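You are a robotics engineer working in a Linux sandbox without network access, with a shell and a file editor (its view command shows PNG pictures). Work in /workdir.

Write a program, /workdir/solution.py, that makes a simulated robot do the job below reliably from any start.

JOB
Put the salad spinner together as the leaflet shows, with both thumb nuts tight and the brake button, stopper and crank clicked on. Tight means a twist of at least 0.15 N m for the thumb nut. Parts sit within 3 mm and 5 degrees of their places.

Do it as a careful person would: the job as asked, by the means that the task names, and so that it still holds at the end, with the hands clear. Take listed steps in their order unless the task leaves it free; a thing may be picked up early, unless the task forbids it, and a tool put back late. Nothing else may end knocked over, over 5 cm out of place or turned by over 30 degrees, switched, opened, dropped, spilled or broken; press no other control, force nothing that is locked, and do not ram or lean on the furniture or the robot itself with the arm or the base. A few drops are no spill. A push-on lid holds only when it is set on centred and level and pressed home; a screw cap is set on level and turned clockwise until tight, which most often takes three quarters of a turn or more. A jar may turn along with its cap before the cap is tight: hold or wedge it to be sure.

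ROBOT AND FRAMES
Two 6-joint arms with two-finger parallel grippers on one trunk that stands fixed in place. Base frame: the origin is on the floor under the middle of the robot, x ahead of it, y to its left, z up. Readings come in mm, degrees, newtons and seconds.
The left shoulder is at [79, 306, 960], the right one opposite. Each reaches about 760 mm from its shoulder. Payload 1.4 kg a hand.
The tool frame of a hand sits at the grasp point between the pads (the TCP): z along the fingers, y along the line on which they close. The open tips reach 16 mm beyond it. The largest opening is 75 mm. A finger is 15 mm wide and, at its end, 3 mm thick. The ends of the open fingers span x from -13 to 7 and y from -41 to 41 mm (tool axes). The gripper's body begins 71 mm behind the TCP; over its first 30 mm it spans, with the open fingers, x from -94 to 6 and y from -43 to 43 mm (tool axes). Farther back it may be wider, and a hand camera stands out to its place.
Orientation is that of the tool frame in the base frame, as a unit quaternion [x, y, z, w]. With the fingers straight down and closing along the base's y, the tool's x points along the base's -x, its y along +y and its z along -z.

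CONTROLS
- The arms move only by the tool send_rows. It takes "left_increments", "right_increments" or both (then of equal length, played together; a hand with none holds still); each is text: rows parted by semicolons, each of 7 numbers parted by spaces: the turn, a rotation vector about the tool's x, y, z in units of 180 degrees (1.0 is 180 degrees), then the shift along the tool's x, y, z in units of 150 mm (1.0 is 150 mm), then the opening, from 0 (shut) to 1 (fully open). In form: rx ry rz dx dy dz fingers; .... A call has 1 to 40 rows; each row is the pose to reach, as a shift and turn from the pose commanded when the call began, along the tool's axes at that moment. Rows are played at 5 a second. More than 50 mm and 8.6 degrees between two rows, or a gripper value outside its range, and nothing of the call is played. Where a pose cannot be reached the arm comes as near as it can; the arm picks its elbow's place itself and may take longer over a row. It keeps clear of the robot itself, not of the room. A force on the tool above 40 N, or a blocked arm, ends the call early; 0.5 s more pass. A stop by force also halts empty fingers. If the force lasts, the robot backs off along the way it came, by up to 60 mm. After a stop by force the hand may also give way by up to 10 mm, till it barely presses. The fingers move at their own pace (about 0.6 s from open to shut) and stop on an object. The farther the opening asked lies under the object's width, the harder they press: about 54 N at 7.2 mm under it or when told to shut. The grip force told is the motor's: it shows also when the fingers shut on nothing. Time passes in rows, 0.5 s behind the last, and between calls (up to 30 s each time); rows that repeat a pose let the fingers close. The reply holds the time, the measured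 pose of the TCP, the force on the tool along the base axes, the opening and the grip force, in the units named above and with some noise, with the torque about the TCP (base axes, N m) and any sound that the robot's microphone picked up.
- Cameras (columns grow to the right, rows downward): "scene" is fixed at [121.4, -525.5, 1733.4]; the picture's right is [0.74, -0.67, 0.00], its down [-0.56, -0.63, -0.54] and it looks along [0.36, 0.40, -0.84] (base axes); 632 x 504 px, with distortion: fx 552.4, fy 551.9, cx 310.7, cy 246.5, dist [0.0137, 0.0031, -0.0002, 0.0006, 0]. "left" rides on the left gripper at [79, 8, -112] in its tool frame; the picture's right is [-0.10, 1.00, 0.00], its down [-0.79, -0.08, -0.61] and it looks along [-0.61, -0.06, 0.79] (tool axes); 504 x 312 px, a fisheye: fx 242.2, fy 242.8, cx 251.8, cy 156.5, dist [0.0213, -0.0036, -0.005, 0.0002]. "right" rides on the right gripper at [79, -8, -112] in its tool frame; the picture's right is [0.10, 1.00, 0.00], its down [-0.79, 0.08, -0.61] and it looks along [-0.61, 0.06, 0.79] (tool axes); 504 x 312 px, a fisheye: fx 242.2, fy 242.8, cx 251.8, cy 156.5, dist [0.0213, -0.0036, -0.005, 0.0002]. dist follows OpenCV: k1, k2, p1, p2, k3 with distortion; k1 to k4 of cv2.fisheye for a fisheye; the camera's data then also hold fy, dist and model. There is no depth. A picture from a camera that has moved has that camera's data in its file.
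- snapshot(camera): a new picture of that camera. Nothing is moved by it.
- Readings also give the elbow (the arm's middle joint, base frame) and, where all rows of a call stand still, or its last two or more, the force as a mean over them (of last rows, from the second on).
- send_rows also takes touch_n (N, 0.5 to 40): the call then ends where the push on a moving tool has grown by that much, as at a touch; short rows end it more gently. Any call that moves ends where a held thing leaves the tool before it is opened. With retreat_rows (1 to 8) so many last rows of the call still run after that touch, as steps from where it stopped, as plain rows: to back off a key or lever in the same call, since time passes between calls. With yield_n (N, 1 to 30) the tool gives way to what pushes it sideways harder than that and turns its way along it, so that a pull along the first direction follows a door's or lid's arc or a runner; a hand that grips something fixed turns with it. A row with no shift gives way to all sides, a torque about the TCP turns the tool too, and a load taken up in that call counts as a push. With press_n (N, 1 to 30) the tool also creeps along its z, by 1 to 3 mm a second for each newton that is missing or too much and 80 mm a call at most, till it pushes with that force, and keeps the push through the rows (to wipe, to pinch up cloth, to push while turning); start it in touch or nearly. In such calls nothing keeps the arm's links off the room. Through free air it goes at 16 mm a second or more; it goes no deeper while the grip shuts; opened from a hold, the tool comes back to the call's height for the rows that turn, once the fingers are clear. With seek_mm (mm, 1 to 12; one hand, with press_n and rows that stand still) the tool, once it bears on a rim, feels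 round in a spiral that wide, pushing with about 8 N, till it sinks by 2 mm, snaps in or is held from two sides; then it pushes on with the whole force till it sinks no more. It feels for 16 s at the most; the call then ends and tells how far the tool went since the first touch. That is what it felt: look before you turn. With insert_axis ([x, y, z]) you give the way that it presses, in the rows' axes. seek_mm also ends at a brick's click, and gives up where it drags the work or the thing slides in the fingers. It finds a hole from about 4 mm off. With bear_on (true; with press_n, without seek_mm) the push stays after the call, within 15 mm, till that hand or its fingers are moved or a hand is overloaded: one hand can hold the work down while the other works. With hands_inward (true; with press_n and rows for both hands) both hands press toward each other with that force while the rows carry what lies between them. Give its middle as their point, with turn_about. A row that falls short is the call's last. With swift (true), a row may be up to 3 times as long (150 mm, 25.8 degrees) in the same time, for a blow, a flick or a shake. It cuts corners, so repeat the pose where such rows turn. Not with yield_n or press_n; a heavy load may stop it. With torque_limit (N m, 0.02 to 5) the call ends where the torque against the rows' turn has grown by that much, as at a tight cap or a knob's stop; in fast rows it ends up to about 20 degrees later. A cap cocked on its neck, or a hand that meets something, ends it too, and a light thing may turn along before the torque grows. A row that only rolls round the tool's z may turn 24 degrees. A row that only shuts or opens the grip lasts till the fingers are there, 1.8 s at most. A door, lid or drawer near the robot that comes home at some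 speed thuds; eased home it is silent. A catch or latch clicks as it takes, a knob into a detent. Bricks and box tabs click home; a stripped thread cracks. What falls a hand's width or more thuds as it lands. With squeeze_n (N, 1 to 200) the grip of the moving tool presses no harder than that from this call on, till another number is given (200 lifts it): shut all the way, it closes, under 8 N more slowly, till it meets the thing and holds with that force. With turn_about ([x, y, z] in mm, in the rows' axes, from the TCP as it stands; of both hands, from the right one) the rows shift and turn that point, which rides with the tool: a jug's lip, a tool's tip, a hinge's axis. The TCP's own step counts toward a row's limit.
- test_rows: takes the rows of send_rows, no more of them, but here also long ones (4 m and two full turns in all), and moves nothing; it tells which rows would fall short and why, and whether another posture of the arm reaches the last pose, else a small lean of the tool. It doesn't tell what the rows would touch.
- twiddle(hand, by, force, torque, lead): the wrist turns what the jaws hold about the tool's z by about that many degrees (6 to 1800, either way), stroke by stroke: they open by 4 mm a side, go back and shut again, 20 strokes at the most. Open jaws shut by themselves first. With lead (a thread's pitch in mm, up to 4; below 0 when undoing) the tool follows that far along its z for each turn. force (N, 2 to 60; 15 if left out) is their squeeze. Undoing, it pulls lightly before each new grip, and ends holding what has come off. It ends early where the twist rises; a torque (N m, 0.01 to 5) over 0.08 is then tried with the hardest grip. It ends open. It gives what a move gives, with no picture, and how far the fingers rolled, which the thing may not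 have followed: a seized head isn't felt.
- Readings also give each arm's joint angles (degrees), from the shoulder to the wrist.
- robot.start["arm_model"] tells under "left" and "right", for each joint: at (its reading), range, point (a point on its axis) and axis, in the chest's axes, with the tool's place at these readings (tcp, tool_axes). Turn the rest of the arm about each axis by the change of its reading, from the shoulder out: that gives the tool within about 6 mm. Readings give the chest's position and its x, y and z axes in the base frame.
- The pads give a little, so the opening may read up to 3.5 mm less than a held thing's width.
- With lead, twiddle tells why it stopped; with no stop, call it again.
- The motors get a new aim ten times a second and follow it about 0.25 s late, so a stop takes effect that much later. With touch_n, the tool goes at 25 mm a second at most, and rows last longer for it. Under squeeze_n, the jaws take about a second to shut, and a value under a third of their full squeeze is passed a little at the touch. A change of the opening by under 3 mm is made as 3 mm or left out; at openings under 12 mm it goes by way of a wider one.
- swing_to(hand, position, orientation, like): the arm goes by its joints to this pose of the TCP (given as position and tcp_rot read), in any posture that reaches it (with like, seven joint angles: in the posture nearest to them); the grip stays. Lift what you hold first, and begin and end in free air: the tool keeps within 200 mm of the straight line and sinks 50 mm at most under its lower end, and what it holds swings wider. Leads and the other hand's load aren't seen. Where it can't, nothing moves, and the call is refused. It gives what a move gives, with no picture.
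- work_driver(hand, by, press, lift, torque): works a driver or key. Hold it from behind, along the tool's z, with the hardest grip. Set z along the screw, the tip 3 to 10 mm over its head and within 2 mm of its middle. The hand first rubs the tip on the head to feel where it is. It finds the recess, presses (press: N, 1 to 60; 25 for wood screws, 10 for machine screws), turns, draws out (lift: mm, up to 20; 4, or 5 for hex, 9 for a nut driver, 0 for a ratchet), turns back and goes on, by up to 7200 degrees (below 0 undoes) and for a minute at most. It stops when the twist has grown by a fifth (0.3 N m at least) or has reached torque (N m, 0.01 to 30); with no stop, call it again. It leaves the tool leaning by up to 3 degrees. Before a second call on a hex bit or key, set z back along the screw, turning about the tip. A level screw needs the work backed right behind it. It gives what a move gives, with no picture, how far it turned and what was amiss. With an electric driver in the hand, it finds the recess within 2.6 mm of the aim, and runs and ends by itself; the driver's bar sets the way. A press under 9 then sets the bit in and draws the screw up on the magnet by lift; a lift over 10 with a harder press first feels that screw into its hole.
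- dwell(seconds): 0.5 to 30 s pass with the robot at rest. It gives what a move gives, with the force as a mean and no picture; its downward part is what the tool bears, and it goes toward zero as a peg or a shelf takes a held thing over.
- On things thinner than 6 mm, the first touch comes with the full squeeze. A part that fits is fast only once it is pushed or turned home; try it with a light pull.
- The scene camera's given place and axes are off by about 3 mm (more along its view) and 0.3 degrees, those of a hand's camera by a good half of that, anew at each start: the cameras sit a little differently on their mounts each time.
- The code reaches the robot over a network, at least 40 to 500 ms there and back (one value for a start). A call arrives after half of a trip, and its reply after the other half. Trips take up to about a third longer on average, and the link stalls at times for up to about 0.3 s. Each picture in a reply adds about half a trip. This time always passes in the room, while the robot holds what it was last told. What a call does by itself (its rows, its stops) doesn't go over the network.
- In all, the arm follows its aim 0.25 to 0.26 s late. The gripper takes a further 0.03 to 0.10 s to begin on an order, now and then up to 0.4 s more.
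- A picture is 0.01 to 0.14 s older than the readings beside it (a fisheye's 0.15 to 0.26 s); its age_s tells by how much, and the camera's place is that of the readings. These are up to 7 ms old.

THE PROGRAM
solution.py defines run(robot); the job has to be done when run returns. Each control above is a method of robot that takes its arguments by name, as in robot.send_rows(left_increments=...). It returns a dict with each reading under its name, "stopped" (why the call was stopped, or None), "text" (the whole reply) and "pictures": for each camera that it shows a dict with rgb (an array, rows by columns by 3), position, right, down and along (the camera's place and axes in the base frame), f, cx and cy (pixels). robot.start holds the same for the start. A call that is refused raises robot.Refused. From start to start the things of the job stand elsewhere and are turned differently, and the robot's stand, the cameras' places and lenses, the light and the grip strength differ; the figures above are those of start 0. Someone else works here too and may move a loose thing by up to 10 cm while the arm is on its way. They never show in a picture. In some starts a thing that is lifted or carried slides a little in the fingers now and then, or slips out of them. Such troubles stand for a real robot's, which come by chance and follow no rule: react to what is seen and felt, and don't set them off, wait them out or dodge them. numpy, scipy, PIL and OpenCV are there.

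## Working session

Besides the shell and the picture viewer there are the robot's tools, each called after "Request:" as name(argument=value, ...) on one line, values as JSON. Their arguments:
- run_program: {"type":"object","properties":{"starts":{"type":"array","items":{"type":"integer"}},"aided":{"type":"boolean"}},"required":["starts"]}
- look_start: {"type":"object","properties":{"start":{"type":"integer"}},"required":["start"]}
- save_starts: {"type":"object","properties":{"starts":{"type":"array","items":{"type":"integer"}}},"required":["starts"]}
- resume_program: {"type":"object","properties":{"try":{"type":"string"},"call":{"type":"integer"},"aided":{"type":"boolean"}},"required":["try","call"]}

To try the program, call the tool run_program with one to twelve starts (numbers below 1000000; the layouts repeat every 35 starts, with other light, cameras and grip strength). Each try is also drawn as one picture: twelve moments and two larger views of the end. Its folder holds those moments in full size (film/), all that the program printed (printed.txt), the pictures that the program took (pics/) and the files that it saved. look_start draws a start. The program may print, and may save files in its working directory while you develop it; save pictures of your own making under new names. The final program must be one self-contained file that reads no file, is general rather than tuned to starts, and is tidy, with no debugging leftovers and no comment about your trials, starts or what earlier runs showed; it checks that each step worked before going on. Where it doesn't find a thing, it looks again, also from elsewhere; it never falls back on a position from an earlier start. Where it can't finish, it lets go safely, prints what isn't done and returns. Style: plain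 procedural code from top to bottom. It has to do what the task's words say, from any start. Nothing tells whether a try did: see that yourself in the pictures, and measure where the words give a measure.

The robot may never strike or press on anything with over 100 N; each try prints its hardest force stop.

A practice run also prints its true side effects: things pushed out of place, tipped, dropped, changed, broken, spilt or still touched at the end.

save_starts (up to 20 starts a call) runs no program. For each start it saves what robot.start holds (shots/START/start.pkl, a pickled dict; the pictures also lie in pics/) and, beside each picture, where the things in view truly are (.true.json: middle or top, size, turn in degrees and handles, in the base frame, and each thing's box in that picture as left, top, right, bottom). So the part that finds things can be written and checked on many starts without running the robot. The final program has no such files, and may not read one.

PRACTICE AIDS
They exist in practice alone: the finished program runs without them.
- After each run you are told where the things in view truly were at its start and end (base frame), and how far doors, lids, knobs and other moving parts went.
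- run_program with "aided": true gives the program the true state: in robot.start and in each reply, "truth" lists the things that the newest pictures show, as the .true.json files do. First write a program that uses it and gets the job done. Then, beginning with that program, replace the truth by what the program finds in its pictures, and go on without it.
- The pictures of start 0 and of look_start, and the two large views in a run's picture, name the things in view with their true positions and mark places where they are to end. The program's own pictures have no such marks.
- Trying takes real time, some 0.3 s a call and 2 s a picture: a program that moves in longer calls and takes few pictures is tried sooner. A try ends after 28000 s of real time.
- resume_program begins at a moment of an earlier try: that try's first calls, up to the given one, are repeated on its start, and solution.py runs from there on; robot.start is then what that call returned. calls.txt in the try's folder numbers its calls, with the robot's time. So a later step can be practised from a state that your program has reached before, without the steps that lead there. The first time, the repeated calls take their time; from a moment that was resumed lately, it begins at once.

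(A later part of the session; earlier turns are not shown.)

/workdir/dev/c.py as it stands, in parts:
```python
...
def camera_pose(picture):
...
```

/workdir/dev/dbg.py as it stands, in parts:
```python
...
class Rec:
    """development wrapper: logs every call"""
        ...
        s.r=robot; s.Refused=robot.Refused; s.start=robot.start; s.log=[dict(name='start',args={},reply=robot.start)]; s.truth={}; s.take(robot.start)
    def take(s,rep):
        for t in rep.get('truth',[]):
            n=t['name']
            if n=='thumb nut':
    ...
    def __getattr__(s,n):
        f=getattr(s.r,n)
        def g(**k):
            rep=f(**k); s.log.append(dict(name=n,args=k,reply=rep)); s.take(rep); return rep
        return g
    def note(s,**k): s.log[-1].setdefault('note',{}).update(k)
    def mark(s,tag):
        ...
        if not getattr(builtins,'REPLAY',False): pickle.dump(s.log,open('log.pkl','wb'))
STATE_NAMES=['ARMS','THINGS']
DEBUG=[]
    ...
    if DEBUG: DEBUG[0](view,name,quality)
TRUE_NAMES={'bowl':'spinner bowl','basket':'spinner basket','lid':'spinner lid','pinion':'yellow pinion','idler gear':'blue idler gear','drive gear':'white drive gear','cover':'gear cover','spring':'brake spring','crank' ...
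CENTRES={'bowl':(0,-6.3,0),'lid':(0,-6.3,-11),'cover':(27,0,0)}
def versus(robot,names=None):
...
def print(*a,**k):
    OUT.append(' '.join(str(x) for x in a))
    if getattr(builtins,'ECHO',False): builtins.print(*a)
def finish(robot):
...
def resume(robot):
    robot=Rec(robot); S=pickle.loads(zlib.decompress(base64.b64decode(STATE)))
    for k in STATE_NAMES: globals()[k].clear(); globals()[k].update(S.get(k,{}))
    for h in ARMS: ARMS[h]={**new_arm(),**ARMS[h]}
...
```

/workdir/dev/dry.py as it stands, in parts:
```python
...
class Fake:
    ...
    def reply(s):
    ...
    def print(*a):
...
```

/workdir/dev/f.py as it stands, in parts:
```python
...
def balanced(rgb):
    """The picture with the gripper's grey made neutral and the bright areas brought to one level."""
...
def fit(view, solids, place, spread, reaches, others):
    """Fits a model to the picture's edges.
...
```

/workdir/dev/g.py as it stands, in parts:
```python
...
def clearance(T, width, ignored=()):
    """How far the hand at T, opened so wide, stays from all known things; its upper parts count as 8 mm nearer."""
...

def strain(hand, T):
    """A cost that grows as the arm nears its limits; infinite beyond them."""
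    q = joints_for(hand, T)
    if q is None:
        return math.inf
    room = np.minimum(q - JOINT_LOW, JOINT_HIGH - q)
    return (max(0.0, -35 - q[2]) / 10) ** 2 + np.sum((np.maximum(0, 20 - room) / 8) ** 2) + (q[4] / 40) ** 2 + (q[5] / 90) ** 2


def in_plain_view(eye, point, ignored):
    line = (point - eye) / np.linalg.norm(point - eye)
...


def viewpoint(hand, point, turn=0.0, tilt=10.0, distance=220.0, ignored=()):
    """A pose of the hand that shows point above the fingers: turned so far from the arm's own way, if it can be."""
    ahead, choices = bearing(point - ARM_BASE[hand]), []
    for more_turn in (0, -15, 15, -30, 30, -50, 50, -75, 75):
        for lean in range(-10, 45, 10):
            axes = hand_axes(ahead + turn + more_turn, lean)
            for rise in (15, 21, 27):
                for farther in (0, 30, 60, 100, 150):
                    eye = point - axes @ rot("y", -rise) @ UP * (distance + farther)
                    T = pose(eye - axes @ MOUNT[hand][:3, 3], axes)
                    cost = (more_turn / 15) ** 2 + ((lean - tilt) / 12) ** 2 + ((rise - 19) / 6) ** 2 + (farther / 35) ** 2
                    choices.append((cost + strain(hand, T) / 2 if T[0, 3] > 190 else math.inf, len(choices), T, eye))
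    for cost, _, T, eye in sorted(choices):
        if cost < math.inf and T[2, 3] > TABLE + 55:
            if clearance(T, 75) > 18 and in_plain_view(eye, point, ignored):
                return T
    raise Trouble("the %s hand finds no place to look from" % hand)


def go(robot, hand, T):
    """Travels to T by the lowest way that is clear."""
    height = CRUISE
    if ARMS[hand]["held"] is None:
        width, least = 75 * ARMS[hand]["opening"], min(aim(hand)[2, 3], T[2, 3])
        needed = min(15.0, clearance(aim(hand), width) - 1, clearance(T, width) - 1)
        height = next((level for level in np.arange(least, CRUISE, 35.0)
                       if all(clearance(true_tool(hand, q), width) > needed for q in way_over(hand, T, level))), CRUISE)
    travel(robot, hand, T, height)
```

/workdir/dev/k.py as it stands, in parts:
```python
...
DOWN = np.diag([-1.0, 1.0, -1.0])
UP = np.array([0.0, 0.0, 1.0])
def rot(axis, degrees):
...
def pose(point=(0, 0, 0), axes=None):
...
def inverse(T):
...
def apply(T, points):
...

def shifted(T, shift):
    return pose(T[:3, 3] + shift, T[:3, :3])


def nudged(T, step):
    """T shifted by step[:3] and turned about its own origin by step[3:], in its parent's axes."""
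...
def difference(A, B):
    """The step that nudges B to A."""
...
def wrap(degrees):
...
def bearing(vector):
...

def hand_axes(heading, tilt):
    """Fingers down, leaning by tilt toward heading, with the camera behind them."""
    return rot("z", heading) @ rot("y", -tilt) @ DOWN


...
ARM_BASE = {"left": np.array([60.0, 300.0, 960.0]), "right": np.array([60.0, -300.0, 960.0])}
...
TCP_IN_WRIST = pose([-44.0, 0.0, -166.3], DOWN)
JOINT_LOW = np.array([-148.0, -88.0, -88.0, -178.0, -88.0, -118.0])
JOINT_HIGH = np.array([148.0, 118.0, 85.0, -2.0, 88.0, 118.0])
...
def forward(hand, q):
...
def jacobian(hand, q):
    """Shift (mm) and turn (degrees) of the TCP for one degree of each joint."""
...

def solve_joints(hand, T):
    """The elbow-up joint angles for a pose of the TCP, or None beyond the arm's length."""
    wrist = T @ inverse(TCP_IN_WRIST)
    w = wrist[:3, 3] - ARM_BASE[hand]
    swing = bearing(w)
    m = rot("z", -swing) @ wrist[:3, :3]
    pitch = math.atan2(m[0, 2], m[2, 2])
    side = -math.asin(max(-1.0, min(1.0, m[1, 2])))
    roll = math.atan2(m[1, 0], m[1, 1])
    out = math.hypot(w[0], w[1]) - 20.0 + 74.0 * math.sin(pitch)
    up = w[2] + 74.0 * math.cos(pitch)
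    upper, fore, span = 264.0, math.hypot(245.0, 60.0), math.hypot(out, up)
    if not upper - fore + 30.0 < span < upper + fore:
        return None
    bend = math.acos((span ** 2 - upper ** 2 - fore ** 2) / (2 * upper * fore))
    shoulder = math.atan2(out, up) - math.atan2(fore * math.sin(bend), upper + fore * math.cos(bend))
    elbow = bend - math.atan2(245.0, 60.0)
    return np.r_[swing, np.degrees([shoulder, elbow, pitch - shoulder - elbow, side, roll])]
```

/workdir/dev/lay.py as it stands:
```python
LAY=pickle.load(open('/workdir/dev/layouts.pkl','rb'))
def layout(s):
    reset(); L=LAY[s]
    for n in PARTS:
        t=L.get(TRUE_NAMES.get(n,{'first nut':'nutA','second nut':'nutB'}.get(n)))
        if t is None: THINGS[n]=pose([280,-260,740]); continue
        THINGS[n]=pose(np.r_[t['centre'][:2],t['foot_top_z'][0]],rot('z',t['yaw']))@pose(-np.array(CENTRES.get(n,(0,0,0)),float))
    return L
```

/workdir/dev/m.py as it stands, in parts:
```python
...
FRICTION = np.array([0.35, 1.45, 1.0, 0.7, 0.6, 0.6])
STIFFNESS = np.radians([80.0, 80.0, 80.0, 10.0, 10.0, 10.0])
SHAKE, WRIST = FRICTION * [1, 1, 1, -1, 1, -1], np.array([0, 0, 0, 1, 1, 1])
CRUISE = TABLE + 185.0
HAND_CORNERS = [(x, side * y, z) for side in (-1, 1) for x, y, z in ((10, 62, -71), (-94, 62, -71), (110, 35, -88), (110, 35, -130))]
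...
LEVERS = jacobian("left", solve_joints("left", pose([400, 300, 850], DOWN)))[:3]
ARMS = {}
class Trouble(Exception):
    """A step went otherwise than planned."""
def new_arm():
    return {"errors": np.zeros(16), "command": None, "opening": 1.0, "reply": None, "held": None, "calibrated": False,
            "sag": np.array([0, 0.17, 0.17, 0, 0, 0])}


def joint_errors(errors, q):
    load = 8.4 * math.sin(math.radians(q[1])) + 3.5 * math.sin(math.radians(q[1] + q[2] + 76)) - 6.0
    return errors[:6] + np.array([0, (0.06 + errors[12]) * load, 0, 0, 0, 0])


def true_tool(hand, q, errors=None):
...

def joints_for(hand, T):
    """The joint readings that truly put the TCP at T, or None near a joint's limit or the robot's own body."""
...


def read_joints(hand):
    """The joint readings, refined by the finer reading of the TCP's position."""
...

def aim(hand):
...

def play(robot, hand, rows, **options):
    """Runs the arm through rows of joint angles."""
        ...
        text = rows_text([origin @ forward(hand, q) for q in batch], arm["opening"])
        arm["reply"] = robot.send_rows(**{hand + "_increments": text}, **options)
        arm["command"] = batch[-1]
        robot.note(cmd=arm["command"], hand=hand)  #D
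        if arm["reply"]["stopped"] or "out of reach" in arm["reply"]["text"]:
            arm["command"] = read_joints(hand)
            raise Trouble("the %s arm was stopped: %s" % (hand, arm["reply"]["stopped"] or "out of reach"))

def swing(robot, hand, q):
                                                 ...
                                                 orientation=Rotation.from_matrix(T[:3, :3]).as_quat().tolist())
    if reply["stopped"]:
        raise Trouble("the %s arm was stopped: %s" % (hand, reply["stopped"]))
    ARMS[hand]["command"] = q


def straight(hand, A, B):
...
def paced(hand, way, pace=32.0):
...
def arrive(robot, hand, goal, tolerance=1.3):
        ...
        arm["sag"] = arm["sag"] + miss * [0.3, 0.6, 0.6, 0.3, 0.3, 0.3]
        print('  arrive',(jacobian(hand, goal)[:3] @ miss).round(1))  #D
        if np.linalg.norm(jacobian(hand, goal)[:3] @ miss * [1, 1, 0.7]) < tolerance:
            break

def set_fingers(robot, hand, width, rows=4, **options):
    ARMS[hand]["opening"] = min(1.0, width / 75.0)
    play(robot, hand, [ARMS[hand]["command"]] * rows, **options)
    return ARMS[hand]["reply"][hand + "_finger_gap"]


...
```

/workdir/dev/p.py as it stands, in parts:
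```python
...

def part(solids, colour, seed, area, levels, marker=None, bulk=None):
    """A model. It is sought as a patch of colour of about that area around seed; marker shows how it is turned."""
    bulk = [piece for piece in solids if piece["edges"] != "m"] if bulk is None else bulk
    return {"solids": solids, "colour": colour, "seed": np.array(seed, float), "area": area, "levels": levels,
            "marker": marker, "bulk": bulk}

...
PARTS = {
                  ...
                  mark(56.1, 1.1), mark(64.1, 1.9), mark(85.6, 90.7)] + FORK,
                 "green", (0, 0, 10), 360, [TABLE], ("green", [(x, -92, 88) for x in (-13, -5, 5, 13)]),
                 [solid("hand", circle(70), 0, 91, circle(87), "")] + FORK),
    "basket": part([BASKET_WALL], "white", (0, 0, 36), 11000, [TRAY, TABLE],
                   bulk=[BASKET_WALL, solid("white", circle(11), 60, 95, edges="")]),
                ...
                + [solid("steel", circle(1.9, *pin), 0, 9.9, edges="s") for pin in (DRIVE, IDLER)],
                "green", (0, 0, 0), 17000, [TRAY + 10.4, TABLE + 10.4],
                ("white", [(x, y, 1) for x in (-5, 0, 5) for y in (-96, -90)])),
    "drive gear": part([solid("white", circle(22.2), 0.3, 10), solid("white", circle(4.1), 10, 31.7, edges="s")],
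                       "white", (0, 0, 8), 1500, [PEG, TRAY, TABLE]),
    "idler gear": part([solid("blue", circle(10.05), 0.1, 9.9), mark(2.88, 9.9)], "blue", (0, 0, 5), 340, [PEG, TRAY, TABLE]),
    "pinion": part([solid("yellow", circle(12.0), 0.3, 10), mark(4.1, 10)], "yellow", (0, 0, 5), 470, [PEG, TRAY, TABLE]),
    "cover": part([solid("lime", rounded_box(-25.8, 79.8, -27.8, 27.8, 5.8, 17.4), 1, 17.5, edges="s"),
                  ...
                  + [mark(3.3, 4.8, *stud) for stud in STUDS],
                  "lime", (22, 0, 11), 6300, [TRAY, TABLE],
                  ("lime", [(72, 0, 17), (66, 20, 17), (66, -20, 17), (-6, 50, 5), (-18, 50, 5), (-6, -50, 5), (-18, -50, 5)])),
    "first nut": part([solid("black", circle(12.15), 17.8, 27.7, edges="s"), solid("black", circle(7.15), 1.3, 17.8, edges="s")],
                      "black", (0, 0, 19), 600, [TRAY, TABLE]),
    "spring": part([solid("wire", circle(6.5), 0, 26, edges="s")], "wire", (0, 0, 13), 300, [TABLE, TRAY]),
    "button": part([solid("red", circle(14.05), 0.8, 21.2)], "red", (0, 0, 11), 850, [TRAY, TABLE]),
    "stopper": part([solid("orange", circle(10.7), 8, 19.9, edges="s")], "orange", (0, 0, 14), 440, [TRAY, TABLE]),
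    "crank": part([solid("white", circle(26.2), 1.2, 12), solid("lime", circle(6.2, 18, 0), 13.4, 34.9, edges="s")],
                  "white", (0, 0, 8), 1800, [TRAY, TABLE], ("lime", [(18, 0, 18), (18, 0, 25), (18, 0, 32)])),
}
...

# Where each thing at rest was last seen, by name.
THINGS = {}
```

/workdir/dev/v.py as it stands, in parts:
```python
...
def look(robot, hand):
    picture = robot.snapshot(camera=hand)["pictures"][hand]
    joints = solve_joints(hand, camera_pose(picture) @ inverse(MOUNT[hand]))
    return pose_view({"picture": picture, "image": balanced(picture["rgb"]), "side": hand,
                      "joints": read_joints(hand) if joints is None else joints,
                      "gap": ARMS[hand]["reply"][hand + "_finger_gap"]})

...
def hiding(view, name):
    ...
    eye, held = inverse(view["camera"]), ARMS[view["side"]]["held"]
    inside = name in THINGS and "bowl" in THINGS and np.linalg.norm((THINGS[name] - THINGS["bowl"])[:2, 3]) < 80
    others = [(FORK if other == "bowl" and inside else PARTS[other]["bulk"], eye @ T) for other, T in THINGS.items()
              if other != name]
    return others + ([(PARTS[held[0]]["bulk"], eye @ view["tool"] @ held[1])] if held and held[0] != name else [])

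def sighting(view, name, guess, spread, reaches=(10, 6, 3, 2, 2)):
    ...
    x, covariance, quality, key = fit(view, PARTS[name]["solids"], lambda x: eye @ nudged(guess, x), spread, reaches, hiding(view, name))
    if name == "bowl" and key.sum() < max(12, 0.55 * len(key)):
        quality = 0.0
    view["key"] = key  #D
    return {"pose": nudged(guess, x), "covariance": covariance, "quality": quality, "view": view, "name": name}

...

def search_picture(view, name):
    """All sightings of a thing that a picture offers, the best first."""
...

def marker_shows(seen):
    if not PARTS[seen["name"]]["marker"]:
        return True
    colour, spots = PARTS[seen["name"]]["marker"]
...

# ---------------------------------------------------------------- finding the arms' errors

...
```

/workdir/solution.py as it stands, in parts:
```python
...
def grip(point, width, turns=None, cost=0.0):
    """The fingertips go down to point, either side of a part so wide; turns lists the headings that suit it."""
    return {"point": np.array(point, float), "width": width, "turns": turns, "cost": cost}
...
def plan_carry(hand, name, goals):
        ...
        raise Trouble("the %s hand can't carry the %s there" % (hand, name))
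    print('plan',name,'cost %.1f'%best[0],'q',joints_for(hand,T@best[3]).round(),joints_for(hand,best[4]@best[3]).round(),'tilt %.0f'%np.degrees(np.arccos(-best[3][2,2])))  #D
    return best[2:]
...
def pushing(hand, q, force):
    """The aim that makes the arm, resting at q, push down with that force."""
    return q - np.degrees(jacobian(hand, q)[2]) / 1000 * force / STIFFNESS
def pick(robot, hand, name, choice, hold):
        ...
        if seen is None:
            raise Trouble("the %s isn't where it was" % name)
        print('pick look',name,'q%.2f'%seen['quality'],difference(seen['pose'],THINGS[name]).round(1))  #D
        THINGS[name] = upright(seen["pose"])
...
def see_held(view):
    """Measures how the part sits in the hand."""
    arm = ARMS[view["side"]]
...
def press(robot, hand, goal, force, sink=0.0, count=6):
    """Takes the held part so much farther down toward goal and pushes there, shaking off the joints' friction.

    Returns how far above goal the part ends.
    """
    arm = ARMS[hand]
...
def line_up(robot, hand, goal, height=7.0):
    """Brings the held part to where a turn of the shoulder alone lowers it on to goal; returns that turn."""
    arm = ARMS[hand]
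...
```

```bash
cd /workdir/dev; mkdir -p old1; cp *.py old1/; python3 - <<'E'
import re
def sub(f,a,b,cnt=1):
    s=open(f).read(); assert a in s,(f,a); open(f,'w').write(s.replace(a,b,cnt))
# vectorised IK
s=open('k.py').read(); a=s.index('def solve_joints')
s=s[:a]+'''def solve_joints(hand, T):
    """The elbow-up joint angles for a pose of the TCP, or for an array of poses; NaN beyond the arm's length."""
    wrist = T @ inverse(TCP_IN_WRIST)
    x, y, z = np.moveaxis(wrist[..., :3, 3] - ARM_BASE[hand], -1, 0)
    swing = np.arctan2(y, x)
    c, s = np.cos(swing)[..., None], np.sin(swing)[..., None]
    ahead, across = c * wrist[..., 0, :3] + s * wrist[..., 1, :3], c * wrist[..., 1, :3] - s * wrist[..., 0, :3]
    pitch = np.arctan2(ahead[..., 2], wrist[..., 2, 2])
    side, roll = -np.arcsin(np.clip(across[..., 2], -1, 1)), np.arctan2(across[..., 0], across[..., 1])
    out, up = np.hypot(x, y) - 20.0 + 74.0 * np.sin(pitch), z + 74.0 * np.cos(pitch)
    upper, fore = 264.0, math.hypot(245.0, 60.0)
    cosine = (out ** 2 + up ** 2 - upper ** 2 - fore ** 2) / (2 * upper * fore)
    bend = np.arccos(np.where(np.abs(cosine) < 1, cosine, np.nan))
    shoulder = np.arctan2(out, up) - np.arctan2(fore * np.sin(bend), upper + fore * np.cos(bend))
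    elbow = bend - math.atan2(245.0, 60.0)
    return np.degrees(np.stack([swing, shoulder, elbow, pitch - shoulder - elbow, side, roll], -1))
'''
s=s.replace('''def shifted(T, shift):
    return pose(T[:3, 3] + shift, T[:3, :3])''','''def shifted(T, shift):
    return pose(shift) @ T''')
s=s.replace('''def hand_axes(heading, tilt):
    """Fingers down, leaning by tilt toward heading, with the camera behind them."""
    return rot("z", heading) @ rot("y", -tilt) @ DOWN''','''def apart(A, B):
    """The level distance between two poses."""
    return math.hypot(*(A - B)[:2, 3])


def hand_axes(heading, tilt, lean=0.0):
    """Fingers down, pointing by tilt toward heading and by lean to the left of it, with the camera behind them."""
    return rot("z", heading) @ rot("x", lean) @ rot("y", -tilt) @ DOWN''')
s=s.replace("JOINT_LOW = np.array([-148.0, -88.0, -88.0,","JOINT_LOW = np.array([-148.0, -88.0, -88.0,")
open('k.py','w').write(s)

sub('m.py','''    load = 8.4 * math.sin(math.radians(q[1])) + 3.5 * math.sin(math.radians(q[1] + q[2] + 76)) - 6.0
    return errors[:6] + np.array([0, (0.06 + errors[12]) * load, 0, 0, 0, 0])''','''    load = 8.4 * np.sin(np.radians(q[..., 1:2])) + 3.5 * np.sin(np.radians(q[..., 1:2] + q[..., 2:3] + 76)) - 6.0
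    return errors[:6] + (0.06 + errors[12]) * load * np.eye(6)[1]''')
s=open('m.py').read(); a=s.index('def joints_for'); b=s.index('def read_joints')
s=s[:a]+'''def readings_at(hand, T):
    """The joint readings that truly put the TCP at a pose, or at each of an array of poses; NaN near a joint's limit."""
    errors = ARMS[hand]["errors"]
    q = solve_joints(hand, shifted(T, LEVERS @ errors[:6] - errors[13:]))
    q = q - joint_errors(errors, q)
    return np.where(np.all((q > JOINT_LOW + 2) & (q < JOINT_HIGH - 2) & (q[..., 2:3] > -66), -1, keepdims=True), q, np.nan)


def joints_for(hand, T):
    """The joint readings for a pose of the TCP, or None if it is out of reach or near the robot's own body."""
    q = readings_at(hand, T)
    if np.isnan(q[0]) or (T[0, 3] < 240 and T[2, 3] < 880):
        return None
    corners = apply(forward(hand, q), HAND_CORNERS)
    if np.any((corners[:, 0] < 172) & (corners[:, 2] < 860)) or np.hypot(*(corners - ARM_BASE[hand])[:, :2].T).min() < 85:
        return None
    return q


'''+s[b:]
s=s.replace('''    return {"errors": np.zeros(16), "command": None, "opening": 1.0, "reply": None, "held": None, "calibrated": False,
            "sag": np.array([0, 0.17, 0.17, 0, 0, 0])}''','''    return {"errors": np.zeros(16), "calibrated": False, "sag": np.array([0, 0.17, 0.17, 0, 0, 0]), "command": None,
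            "stopped": False, "opening": 1.0, "reply": None, "heard": "", "held": None}''')
s=s.replace('''        arm["command"] = batch[-1]
''','''        arm["command"] = batch[-1]
        arm["heard"] += str(arm["reply"].get("heard") or "")
''')
s=s.replace('''            arm["command"] = read_joints(hand)
            raise''','''            arm["command"], arm["stopped"] = read_joints(hand), True
            raise''')
s=s.replace('''    if reply["stopped"]:
        raise Trouble("the %s arm was stopped: %s" % (hand, reply["stopped"]))
    ARMS[hand]["command"] = q
''','''    ARMS[hand]["command"], ARMS[hand]["stopped"] = q, bool(reply["stopped"])
    if reply["stopped"]:
        ARMS[hand]["command"] = read_joints(hand)
        raise Trouble("the %s arm was stopped: %s" % (hand, reply["stopped"]))
''')
s=s.replace("def play(robot, hand, rows, **options):","def play(robot, hand, rows):").replace('text}, **options)','text})')
s=s.replace('''def set_fingers(robot, hand, width, rows=4, **options):
    ARMS[hand]["opening"] = min(1.0, width / 75.0)
    play(robot, hand, [ARMS[hand]["command"]] * rows, **options)
    return ARMS[hand]["reply"][hand + "_finger_gap"]
''','''def finger_gap(hand):
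    return ARMS[hand]["reply"][hand + "_finger_gap"]


def set_fingers(robot, hand, width, rows=4):
    ARMS[hand]["opening"] = min(1.0, width / 75.0)
    play(robot, hand, [ARMS[hand]["command"]] * rows)


def lift(robot, hand, height, pace=10.0):
    move(robot, hand, raised(hand, aim(hand), aim(hand)[2, 3] + height), pace)
''')
s=s.replace("        print('  arrive',(jacobian(hand, goal)[:3] @ miss).round(1))  #D\n","        print('    arrive',(jacobian(hand, goal)[:3] @ miss).round(1))  #D\n")
open('m.py','w').write(s)

# parts
s=open('p.py').read()
s=s.replace('''def part(solids, colour, seed, area, levels, marker=None, bulk=None):
    """A model. It is sought as a patch of colour of about that area around seed; marker shows how it is turned."""
    bulk = [piece for piece in solids if piece["edges"] != "m"] if bulk is None else bulk
    return {"solids": solids, "colour": colour, "seed": np.array(seed, float), "area": area, "levels": levels,
            "marker": marker, "bulk": bulk}''','''def part(solids, colour, seed, area, radius, levels=(TRAY, TABLE), marker=None, bulk=None):
    """A model, sought as a patch of colour of about that area around seed. Marker shows how it is turned.

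    It takes up that radius around seed, and its origin lies at one of the levels: on a tray, or on the table.
    """
    bulk = [piece for piece in solids if piece["edges"] != "m"] if bulk is None else bulk
    return {"solids": solids, "colour": colour, "seed": np.array(seed, float), "area": area, "radius": radius,
            "levels": levels, "marker": marker, "bulk": bulk}''')
for a,b in [('360, [TABLE], (','360, 80, (TABLE, TABLE), ('),('11000, [TRAY, TABLE],','11000, 65,'),('17000, [TRAY + 10.4, TABLE + 10.4],','17000, 95, (TRAY + 10.4, TABLE + 10.4),'),
  ('1500, [PEG, TRAY, TABLE]','1500, 23, (PEG, TABLE)'),('340, [PEG, TRAY, TABLE]','340, 12, (PEG, TABLE)'),('470, [PEG, TRAY, TABLE]','470, 13, (PEG, TABLE)'),
  ('6300, [TRAY, TABLE],\n                  (','6300, 45,\n                  marker=('),('600, [TRAY, TABLE]','600, 20'),('300, [TABLE, TRAY]','300, 7'),('850, [TRAY, TABLE]','850, 15'),('440, [TRAY, TABLE]','440, 12'),('1800, [TRAY, TABLE], (','1800, 27, marker=(')]:
    assert a in s,a; s=s.replace(a,b)
s=s.replace('''# Where each thing at rest was last seen, by name.
THINGS = {}''','''# Where each thing at rest was last seen, by name; the names of those that are put together; and maps of the table.
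THINGS, ASSEMBLY, GROUND = {}, ["bowl"], {}
GRID = np.stack(np.meshgrid(np.arange(150, 850, 5.0), np.arange(-700, 700, 5.0), TABLE + 2, indexing="ij"), -1)[:, :, 0]


def ground_at(kind, point):
    cell = np.clip(np.round((point[:2] - GRID[0, 0, :2]) / 5).astype(int), 0, np.array(GRID.shape[:2]) - 1)
    return GROUND[kind][cell[0], cell[1]]


def upright(T, height=None):
    return pose(T[:3, 3] if height is None else np.r_[T[:2, 3], height], rot("z", bearing(T[:3, 0])))


def note_place(name, T):
    """Records where a thing stands. What is put together with it goes along."""
    T = upright(T)
    if name in THINGS and not PARTS[name]["marker"]:
        T = pose(T[:3, 3], THINGS[name][:3, :3])
    if name in ASSEMBLY and name in THINGS:
        change = T @ inverse(THINGS[name])
        THINGS.update({other: change @ THINGS[other] for other in ASSEMBLY})
    THINGS[name] = T''')
open('p.py','w').write(s)

# looking
s=open('v.py').read()
s=s.replace('''    joints = solve_joints(hand, camera_pose(picture) @ inverse(MOUNT[hand]))
    return pose_view({"picture": picture, "image": balanced(picture["rgb"]), "side": hand,
                      "joints": read_joints(hand) if joints is None else joints,
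                      "gap": ARMS[hand]["reply"][hand + "_finger_gap"]})''','''    joints = solve_joints(hand, camera_pose(picture) @ inverse(MOUNT[hand]))
    return pose_view({"picture": picture, "image": balanced(picture["rgb"]), "side": hand, "gap": finger_gap(hand),
                      "joints": read_joints(hand) if np.isnan(joints).any() else joints})''')
s=s.replace('''    inside = name in THINGS and "bowl" in THINGS and np.linalg.norm((THINGS[name] - THINGS["bowl"])[:2, 3]) < 80
''','''    inside = name in THINGS and "bowl" in THINGS and apart(THINGS[name], THINGS["bowl"]) < 80
''')
s=s.replace('''    if name == "bowl" and key.sum() < max(12, 0.55 * len(key)):
        quality = 0.0
    view["key"] = key  #D
    return {"pose": nudged(guess, x), "covariance": covariance, "quality": quality, "view": view, "name": name}''','''    if len(key) >= 12 and key.mean() < 0.55:
        quality = 0.0
    return {"pose": nudged(guess, x), "covariance": covariance, "quality": quality, "key": key.sum(), "view": view, "name": name}''')
a=s.index('def search_picture'); b=s.index('def marker_shows')
s=s[:a]+'''def stands_free(name, point):
    """Whether a thing could stand at point: on the table or a tray, and not where another thing is."""
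    others = [other for other in THINGS if other != name and not (name in ASSEMBLY and other in ASSEMBLY)]
    return (170 < point[0] < 800 and (not GROUND or name in LARGE or ground_at("known", point))
            and all(math.dist(point[:2], apply(THINGS[other], PARTS[other]["seed"])[:2]) > PARTS[other]["radius"] for other in others))


def search_picture(view, name):
    """All sightings of a thing that a picture offers, the best first."""
    model, eye, found = PARTS[name], view["camera"][:3, 3], []
    levels = [THINGS[name][2, 3]] * 2 if name in ASSEMBLY[1:] else model["levels"]
    for point, area in patches(view, model["colour"], levels[0] + model["seed"][2]):
        if GROUND and not ground_at("tray", point):
            point = point + (point - eye) * (levels[1] - levels[0]) / (point - eye)[2]
        if 0.35 < area / model["area"] < 2.0 and math.dist(point, eye) < (560 if name in LARGE else 420) and stands_free(name, point):
            for guess in turned_guesses(view, name, point):
                seen = sighting(view, name, guess, leeway(view, name, 12), (20, 14, 9, 5, 3, 2, 2) if name in LARGE else (6, 4, 3, 2, 2))
                if seen["quality"] > 0.6 and (name != "bowl" or seen["key"] >= 12):
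                    found.append(seen)
    return sorted(found, key=lambda seen: -seen["quality"])


'''+s[b:]
s=s.replace('''    if not PARTS[seen["name"]]["marker"]:
        return True''','''    if not PARTS[seen["name"]]["marker"] or seen["name"] in ASSEMBLY:
        return True''')
a=s.index('    kin = ['); b=s.index('# ---------------------------------------------------------------- finding the arms')
s=s[:a]+'''    found += search_picture(view, name)
    return max((seen for seen in found if seen["quality"] > 0.6), key=lambda seen: seen["quality"], default=None)


'''+s[b:]
open('v.py','w').write(s)

# poses
s=open('g.py').read()
a=s.index('def strain'); b=s.index('def in_plain_view')
s=s[:a]+'''def strain(hand, T):
    """For a pose or an array of poses: a cost that grows as the arm nears its limits, and is infinite beyond them."""
    q = readings_at(hand, T)
    room = np.minimum(q - JOINT_LOW, JOINT_HIGH - q)
    cost = (np.maximum(0, -35 - q[..., 2]) / 10) ** 2 + np.sum((np.maximum(0, 20 - room) / 8) ** 2, -1)
    return np.nan_to_num(cost + (q[..., 4] / 40) ** 2 + (q[..., 5] / 90) ** 2, nan=math.inf)


'''+s[b:]
a=s.index('def viewpoint')
s=s[:a]+'''def viewpoint(hand, point, turn=0.0, tilt=10.0, distance=220.0, ignored=()):
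    """A pose of the hand that shows point above the fingers: turned so far from the arm's own way, if it can be."""
    ahead, poses, costs = bearing(point - ARM_BASE[hand]), [], []
    for more_turn in (0, -15, 15, -30, 30, -50, 50, -75, 75):
        for lean in range(-10, 45, 10):
            axes = hand_axes(ahead + turn + more_turn, lean)
            for rise in (15, 21, 27):
                for farther in (0, 30, 60, 100, 150):
                    poses.append(pose(point - axes @ (rot("y", -rise) @ UP * (distance + farther) + MOUNT[hand][:3, 3]), axes))
                    costs.append((more_turn / 15) ** 2 + ((lean - tilt) / 12) ** 2 + ((rise - 19) / 6) ** 2 + (farther / 35) ** 2)
    for k in np.argsort(costs + strain(hand, np.array(poses)) / 2):
        T = poses[k]
        if T[0, 3] > 190 and T[2, 3] > TABLE + 55 and joints_for(hand, T) is not None:
            if clearance(T, 75) > 18 and in_plain_view((T @ MOUNT[hand])[:3, 3], point, ignored):
                return T
    raise Trouble("the %s hand finds no place to look from" % hand)


def other_hand(hand):
    return "left" if hand == "right" else "right"


def park(robot, hand):
    if np.linalg.norm((aim(hand) - rest_pose(hand))[:3, 3]) > 40:
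        travel(robot, hand, rest_pose(hand))


def go(robot, hand, T):
    """Travels to T by the lowest way that is clear, with the other hand out of the way."""
    park(robot, other_hand(hand))
    height = CRUISE
    if ARMS[hand]["held"] is None:
        width, least = 75 * ARMS[hand]["opening"], min(aim(hand)[2, 3], T[2, 3])
        needed = min(15.0, clearance(aim(hand), width) - 1, clearance(T, width) - 1)
        height = next((level for level in np.arange(least, CRUISE, 35.0)
                       if all(clearance(true_tool(hand, q), width) > needed for q in way_over(hand, T, level))), CRUISE)
    travel(robot, hand, T, height)
'''
open('g.py','w').write(s)
E
git init -q . 2>/dev/null; git add -A . >/dev/null 2>&1; git commit -qm a >/dev/null 2>&1; echo ok
```

```text
ok
```

```bash
cd /workdir/dev; cat > /tmp/t.py <<'E'
import sys; sys.path.insert(0,'/workdir/dev')
from sol import *
LAY=pickle.load(open('/workdir/dev/layouts.pkl','rb'))
for s in (33,9,6,13):
    L=LAY[s]; o=[]
    for tn in ('first spinner tray','second spinner tray'):
        t=L[tn]; T=inverse(pose(t['centre'],rot('z',t['yaw']))); o.append(str(t['size']))
        for n,u in L.items():
            p=apply(T,u['centre'])
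            if 'tray' not in n and abs(p[0])<160 and abs(p[1])<160: o.append('%s %s'%(n.split()[0][:6]+n.split()[-1][:3],p[:2].round()))
    print(s,'; '.join(o))
E
python3 /tmp/t.py; python3 pics.py 030 "slice(-12,-6)" 3
```

```text
33 [290.0, 260.0, 16.0]; spinnebas [-60.  46.]; yellowpin [-95. -80.]; bluegea [-25. -79.]; whitegea [ 60. -80.]; gearcov [82. 46.]; [290.0, 260.0, 15.0]; spinnelid [-46.  28.]; brakespr [-137. -157.]; nutAnut [100.  11.]; nutBnut [ 99. -47.]; crankwhe [100.  85.]; brakebut [   4. -101.]; rinsesto [  61. -101.]
9 [290.0, 260.0, 16.0]; spinnebas [-60.  46.]; yellowpin [-95. -80.]; bluegea [-25. -80.]; whitegea [ 60. -81.]; gearcov [82. 45.]; [290.0, 260.0, 15.0]; spinnelid [-46.  28.]; nutAnut [100.  12.]; nutBnut [100. -45.]; crankwhe [99. 85.]; brakebut [   5. -100.]; rinsesto [  62. -100.]
6 [290.0, 260.0, 16.0]; spinnebas [-60.  46.]; yellowpin [-95. -80.]; bluegea [-25. -80.]; whitegea [ 60. -80.]; gearcov [82. 46.]; [290.0, 260.0, 15.0]; spinnelid [-46.  28.]; brakespr [-103. -117.]; nutAnut [100.  12.]; nutBnut [100. -47.]; crankwhe [100.  84.]; brakebut [   5. -100.]; rinsesto [  61. -100.]
13 [290.0, 260.0, 16.0]; spinnebas [-60.  47.]; yellowpin [-96. -79.]; bluegea [-26. -79.]; whitegea [ 59. -80.]; gearcov [82. 46.]; [290.0, 260.0, 15.0]; spinnelid [-47.  28.]; brakespr [-115. -119.]; nutAnut [99. 12.]; nutBnut [100. -46.]; crankwhe [100.  85.]; brakebut [   5. -100.]; rinsesto [  61. -100.]
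```

View /tmp/a.png

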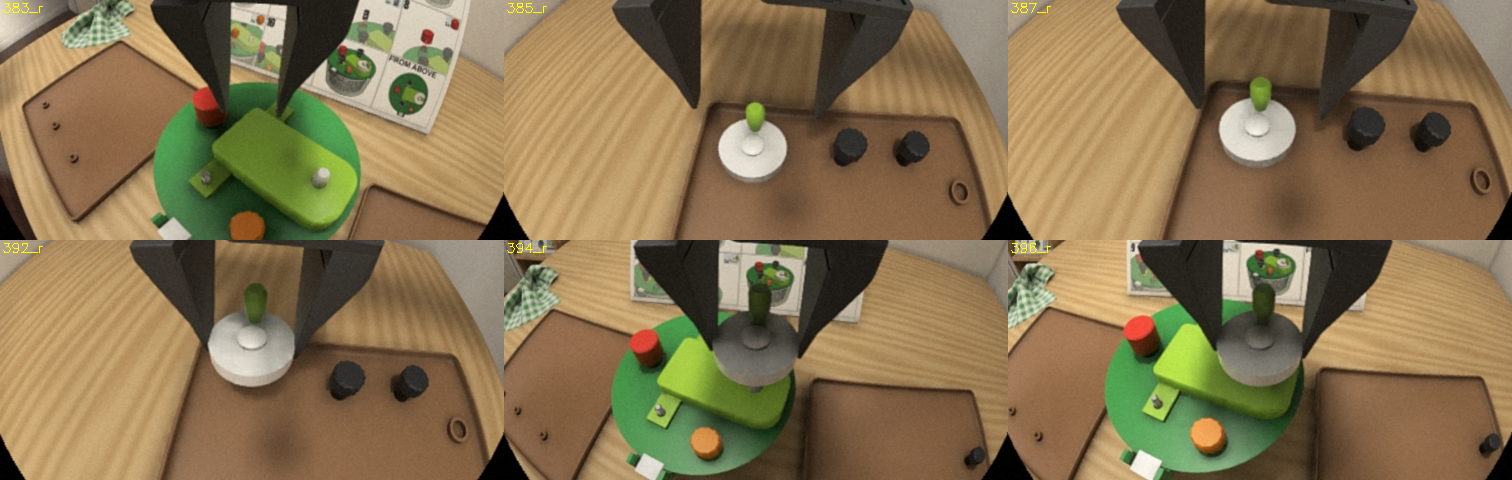

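```bash
cd /workdir/dev; cat > h.py <<'E'


# ---------------------------------------------------------------- handling

def grip(point, width, turns=None, slack=22.0, lean=0.0, cost=0.0):
    """The fingertips go down to point, either side of a part so wide; turns lists the headings that suit it."""
    return {"point": np.array(point, float), "width": width, "turns": turns, "slack": slack, "lean": lean, "cost": cost}


GRIPS = {
    "bowl": [grip(rot("z", way) @ (83.5, 0, 74), 3, [way + 90 * side], 26, 10 * side) for way in range(-60, 241, 20) for side in (-1, 1)],
    "basket": [grip((0, 0, 55), 21)],
    "lid": [grip(WELL + (3,), 21.6)],
    "pinion": [grip((0, 0, 2.5), 21, range(30, 360, 60))],
    "idler gear": [grip((0, 0, 2.5), 19)],
    "drive gear": [grip((0, 0, 16), 8.4)],
    "cover": [grip((x, 0, 5), 55.6, (0, 180)) for x in (20, 35, 50)]
    + [grip((-12, 44 * side, 1.5), 19.8, [-90 * side], cost=8.0) for side in (-1, 1)],
    "first nut": [grip((0, 0, 18), 24.3)],
    "second nut": [grip((0, 0, 18), 24.3)],
    "spring": [grip((0, 0, 15), 12)],
    "button": [grip((0, 0, 9), 28, slack=16)],
    "stopper": [grip((0, 0, 10), 21.4, slack=18)],
    "crank": [grip((0, 0, 3), 52.4, slack=13)],
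}


def headroom(name):
    """How far a part is taken straight up or down."""
    return 90.0 if name == "basket" else 50.0


def grip_pose(point, axes):
    tips = np.array([[7.0, 0.0, 16.0], [-4.0, 0.0, 16.0]]) @ axes[2]
    return pose(point - np.r_[10 * axes[:2, 2], tips.min()], axes)


def reach_cost(hand, name, T):
    return strain(hand, T) + strain(hand, shifted(T, UP * headroom(name))) / 2


def crowding(hand, T, width, ignored):
    return math.inf if joints_for(hand, T) is None else max(0.0, 7 - clearance(T, width, ignored)) ** 2 / 2


def grip_options(hand, name):
    """The ways for a hand to take a part where it stands: their costs, their grips and the TCP's poses on the part."""
    T, options = THINGS[name], []
    for choice in GRIPS[name]:
        point = apply(T, choice["point"])
        free = bearing(point - ARM_BASE[hand]) + np.arange(-90, 91, 15)
        for heading in free if choice["turns"] is None else bearing(T[:3, 0]) + np.array(choice["turns"]):
            for tilt in (-8, 0, 8, 16, 24, 32, 40):
                tool = grip_pose(point, hand_axes(heading, tilt, choice["lean"]))
                cost = choice["cost"] + (tilt / 16) ** 2 + reach_cost(hand, name, tool)
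                if cost < 40:
                    options.append((cost + crowding(hand, tool, choice["width"] + choice["slack"] - 6, [name]), choice, inverse(T) @ tool))
    return [option for option in options if option[0] < 60]


def carry_costs(hand, name, options, goals):
    """The cost of each of an array of goals with each way to grip."""
    holds = np.array([option[2] for option in options]).reshape(-1, 4, 4)
    return [option[0] for option in options] + reach_cost(hand, name, goals[..., None, :, :] @ holds)


def plan_carry(name, goals, extra=0.0):
    """The best hand, grip and goal for a part; extra is a further cost of each goal."""
    best = {"cost": math.inf}
    for hand in ARMS:
        options = grip_options(hand, name)
        bounds = carry_costs(hand, name, options, goals) + np.reshape(extra, (-1, 1))
        for k, option in zip(*np.unravel_index(np.argsort(bounds, None)[:300], bounds.shape)):
            if bounds[k, option] >= best["cost"]:
                break
            _, choice, hold = options[option]
            cost = bounds[k, option] + crowding(hand, goals[k] @ hold, choice["width"] + 8, [name, "bowl", "basket", "lid"])
            if cost < best["cost"] and (name != "bowl" or bowl_way(hand, THINGS[name], goals[k], hold)):
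                best = {"cost": cost, "hand": hand, "grip": choice, "hold": hold, "goal": goals[k]}
    if best["cost"] == math.inf:
        raise Trouble("neither hand can take the %s to its place" % name)
    print('plan',name,best['hand'],'cost %.1f'%best['cost'],'grip',best['grip']['point'],'q',joints_for(best['hand'],THINGS[name]@best['hold']).round(),joints_for(best['hand'],best['goal']@best['hold']).round(),'tilt %.0f'%np.degrees(np.arccos(-best['hold'][2,2])))  #D
    return best


def bowl_way(hand, start, goal, hold):
    """Joint angles that take the lifted bowl straight to goal, turning it about its middle; None if there are none."""
    step = difference(goal, start)
    for turn in (step[5], step[5] - math.copysign(360, step[5])):
        way = [joints_for(hand, shifted(nudged(start, share * np.r_[step[:5], turn]), UP * headroom("bowl")) @ hold)
               for share in np.linspace(0, 1, 16)]
        if all(q is not None for q in way) and np.abs(np.diff(way, axis=0)).max() < 40:
            return way
    return None


def held_pose(hand):
    return true_tool(hand, read_joints(hand)) @ ARMS[hand]["held"]["place"]


def in_grip(hand):
    return abs(finger_gap(hand) - ARMS[hand]["held"]["width"]) < 5


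def see_held(view):
    """Measures how the part sits in the hand."""
    held = ARMS[view["side"]]["held"]
    name, guess, eye = held["name"], view["tool"] @ held["place"], view["camera"]
    if not in_grip(view["side"]):
        raise Trouble("the %s isn't in the grip" % name)
    line = guess[:3, 3] - eye[:3, 3]
    across = np.cross(line, UP) / np.linalg.norm(np.cross(line, UP))
    ways = np.column_stack([across, np.cross(across, line) / np.linalg.norm(line), line / np.linalg.norm(line)])
    spread = [2, 2, 2 if name in LARGE else 0.01, 1.5, 1.5, 4 if PARTS[name]["marker"] else 0.01]
    x, _, quality, _ = fit(view, PARTS[name]["solids"], lambda x: inverse(eye) @ nudged(guess, np.r_[ways @ x[:3], x[3:]]),
                           spread, (6, 4, 3, 2, 2), [])
    if quality > 0.4:
        held["place"] = inverse(view["tool"]) @ nudged(guess, np.r_[ways @ x[:3], x[3:]])
    print('  held',name,'q%.2f'%quality,x.round(1),'gap',finger_gap(view['side']),error(name,view['tool']@held['place']))  #D


def pick(robot, name, plan):
    hand, choice, planned = plan["hand"], plan["grip"], THINGS[name]
    arm = ARMS[hand]
    arm["opening"] = min(1.0, (choice["width"] + choice["slack"]) / 75)
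    for height in (50, 25):
        go(robot, hand, shifted(THINGS[name] @ plan["hold"], UP * height))
        seen = sight(look(robot, hand), name)
        if seen:
            print('  pick look',name,'q%.2f'%seen['quality'],difference(seen['pose'],THINGS[name]).round(1),error(name,seen['pose']))  #D
            note_place(name, seen["pose"])
        if seen is None or apart(THINGS[name], planned) > 15:
            raise Trouble("the %s isn't where it was" % name)
    T = THINGS[name] @ plan["hold"]
    move(robot, hand, T, 8.0)
    print('  landed',(T[:3,:3].T@difference(true_tool(hand,read_joints(hand)),T)[:3]).round(1))  #D
    arrive(robot, hand, straight(hand, T, T)[0])
    set_fingers(robot, hand, 0, 6)
    origin = THINGS.pop(name)
    arm["held"] = {"name": name, "place": inverse(true_tool(hand, read_joints(hand))) @ origin, "width": choice["width"], "origin": origin}
    if not in_grip(hand):
        raise Trouble("the grip on the %s is wrong" % name)
    lift(robot, hand, headroom(name), 8.0)
    see_held(look(robot, hand))


def pushing(hand, q, force):
    """The aim that makes the arm, resting at q, push down with that force."""
    return q - np.degrees(jacobian(hand, q)[2]) / 1000 * force / STIFFNESS


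def relax(robot, hand):
    play(robot, hand, [read_joints(hand) - ARMS[hand]["sag"]] * 3)


def release(robot, hand):
    arm = ARMS[hand]
    relax(robot, hand)
    name = arm["held"]["name"]
    THINGS[name], arm["held"] = upright(held_pose(hand)), None
    set_fingers(robot, hand, max(finger_gap(hand), 10) + 12)
    lift(robot, hand, 45)


def press(robot, hand, goal, force, sink=0.0, count=6):
    """Takes the held part so much farther down toward goal and pushes there, shaking off the joints' friction.

    Returns how far above goal the part ends.
    """
    arm = ARMS[hand]
    T = shifted(goal, UP * (held_pose(hand)[2, 3] - goal[2, 3] - sink)) @ inverse(arm["held"]["place"])
    last = pushing(hand, straight(hand, T, T)[0] - arm["sag"], force)
    shares = np.minimum(1.0, np.arange(1, 2 * count + 1) / count)
    shakes = np.repeat(np.linspace(1.3, 0.9, count) * (-1) ** np.arange(count), 2)
    play(robot, hand, [arm["command"] + share * (last - arm["command"]) + shake * SHAKE
                       for share, shake in zip(shares, shakes)] + [last] * 2)
    print('    press',force,'%.1f'%sink,difference(held_pose(hand),goal).round(1),'F',arm['reply'][hand+'_force'],arm['heard'])  #D
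    return held_pose(hand)[2, 3] - goal[2, 3]


def line_up(robot, hand, goal, height=7.0):
    """Brings the held part to where a turn of the shoulder alone lowers it on to goal; returns that turn."""
    arm = ARMS[hand]
    place = arm["held"]["place"]
    T = goal @ inverse(place)
    q = straight(hand, T, T)[0]
    q[1] += height / jacobian(hand, q)[2, 1]
    move(robot, hand, true_tool(hand, q), 12.0)
    arrive(robot, hand, q, 2.5)
    for attempt in range(4):
        now = read_joints(hand)
        here = true_tool(hand, now) @ place
        levers = np.column_stack([difference(true_tool(hand, now + 0.01 * unit) @ place, here) / 0.01 for unit in np.eye(6)])
        miss = difference(goal, here)
        step = np.linalg.solve(levers[np.ix_([0, 1, 2, 5], [1, 3, 4, 5])], miss[[0, 1, 2, 5]])
        off = miss[:2] - levers[:2, 1] * miss[2] / levers[2, 1]
        print('    off',off.round(2),miss[2:].round(1))  #D
        if np.linalg.norm(off) < 0.7 + 0.15 * attempt or attempt == 3:
            return miss[2] / levers[2, 1]
        play(robot, hand, settling(np.r_[arm["command"][:3], now[3:] + step[1:]], WRIST, 1.4, 8))


def lower(robot, hand, goal, entry):
    turn = line_up(robot, hand, shifted(goal, UP * entry))
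    q = np.r_[ARMS[hand]["command"][:1], read_joints(hand)[1], ARMS[hand]["command"][2:]]
    play(robot, hand, [q + [0, lead, 0, 0, 0, 0] for lead in np.linspace(1.0, turn + FRICTION[1] + 0.6, 10)])
    print('  lowered',difference(held_pose(hand),goal).round(1),ARMS[hand]['reply'][hand+'_force'])  #D


def push_down(robot, hand, goal, forces):
    """Works the held part down toward goal, with the next of the forces whenever it sticks. Returns its height over goal."""
    height = held_pose(hand)[2, 3] - goal[2, 3]
    for force in forces:
        last = math.inf
        while last - height > 1.5 and height > -6:
            last, height = height, press(robot, hand, goal, force, np.clip(height, 0, 4) if force < 3 else 0.0)
    return height


def set_down(robot, hand, goal):
    """Stands the held part on the table or a tray."""
    T = goal @ inverse(ARMS[hand]["held"]["place"])
    go(robot, hand, shifted(T, UP * headroom(ARMS[hand]["held"]["name"])))
    move(robot, hand, shifted(T, UP * 8), 8.0)
    push_down(robot, hand, goal, (0, 2))
    release(robot, hand)
E
cat > j1.py <<'E'


# ---------------------------------------------------------------- the survey

SIDE = {"left": ("cover", "basket", "drive gear", "idler gear", "pinion"),
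        "right": ("lid", "crank", "button", "stopper", "first nut", "second nut", "spring")}


def outlooks(hand):
    """Poses high over the table that between them show all of it on this hand's side."""
    poses = []
    for inward, radius, height, tilt in ((0, 310, 260, 5), (38, 380, 250, 10), (33, 520, 230, 30), (0, 450, 230, 20),
                                         (0, 230, 220, -10), (50, 290, 210, -10), (-28, 350, 230, 10)):
        heading = -inward * np.sign(ARM_BASE[hand][1])
        point = np.r_[ARM_BASE[hand][:2], TABLE + height] + radius * rot("z", heading)[:, 0]
        poses.append(raised(hand, pose(point, hand_axes(heading, tilt)), 0))
    return poses


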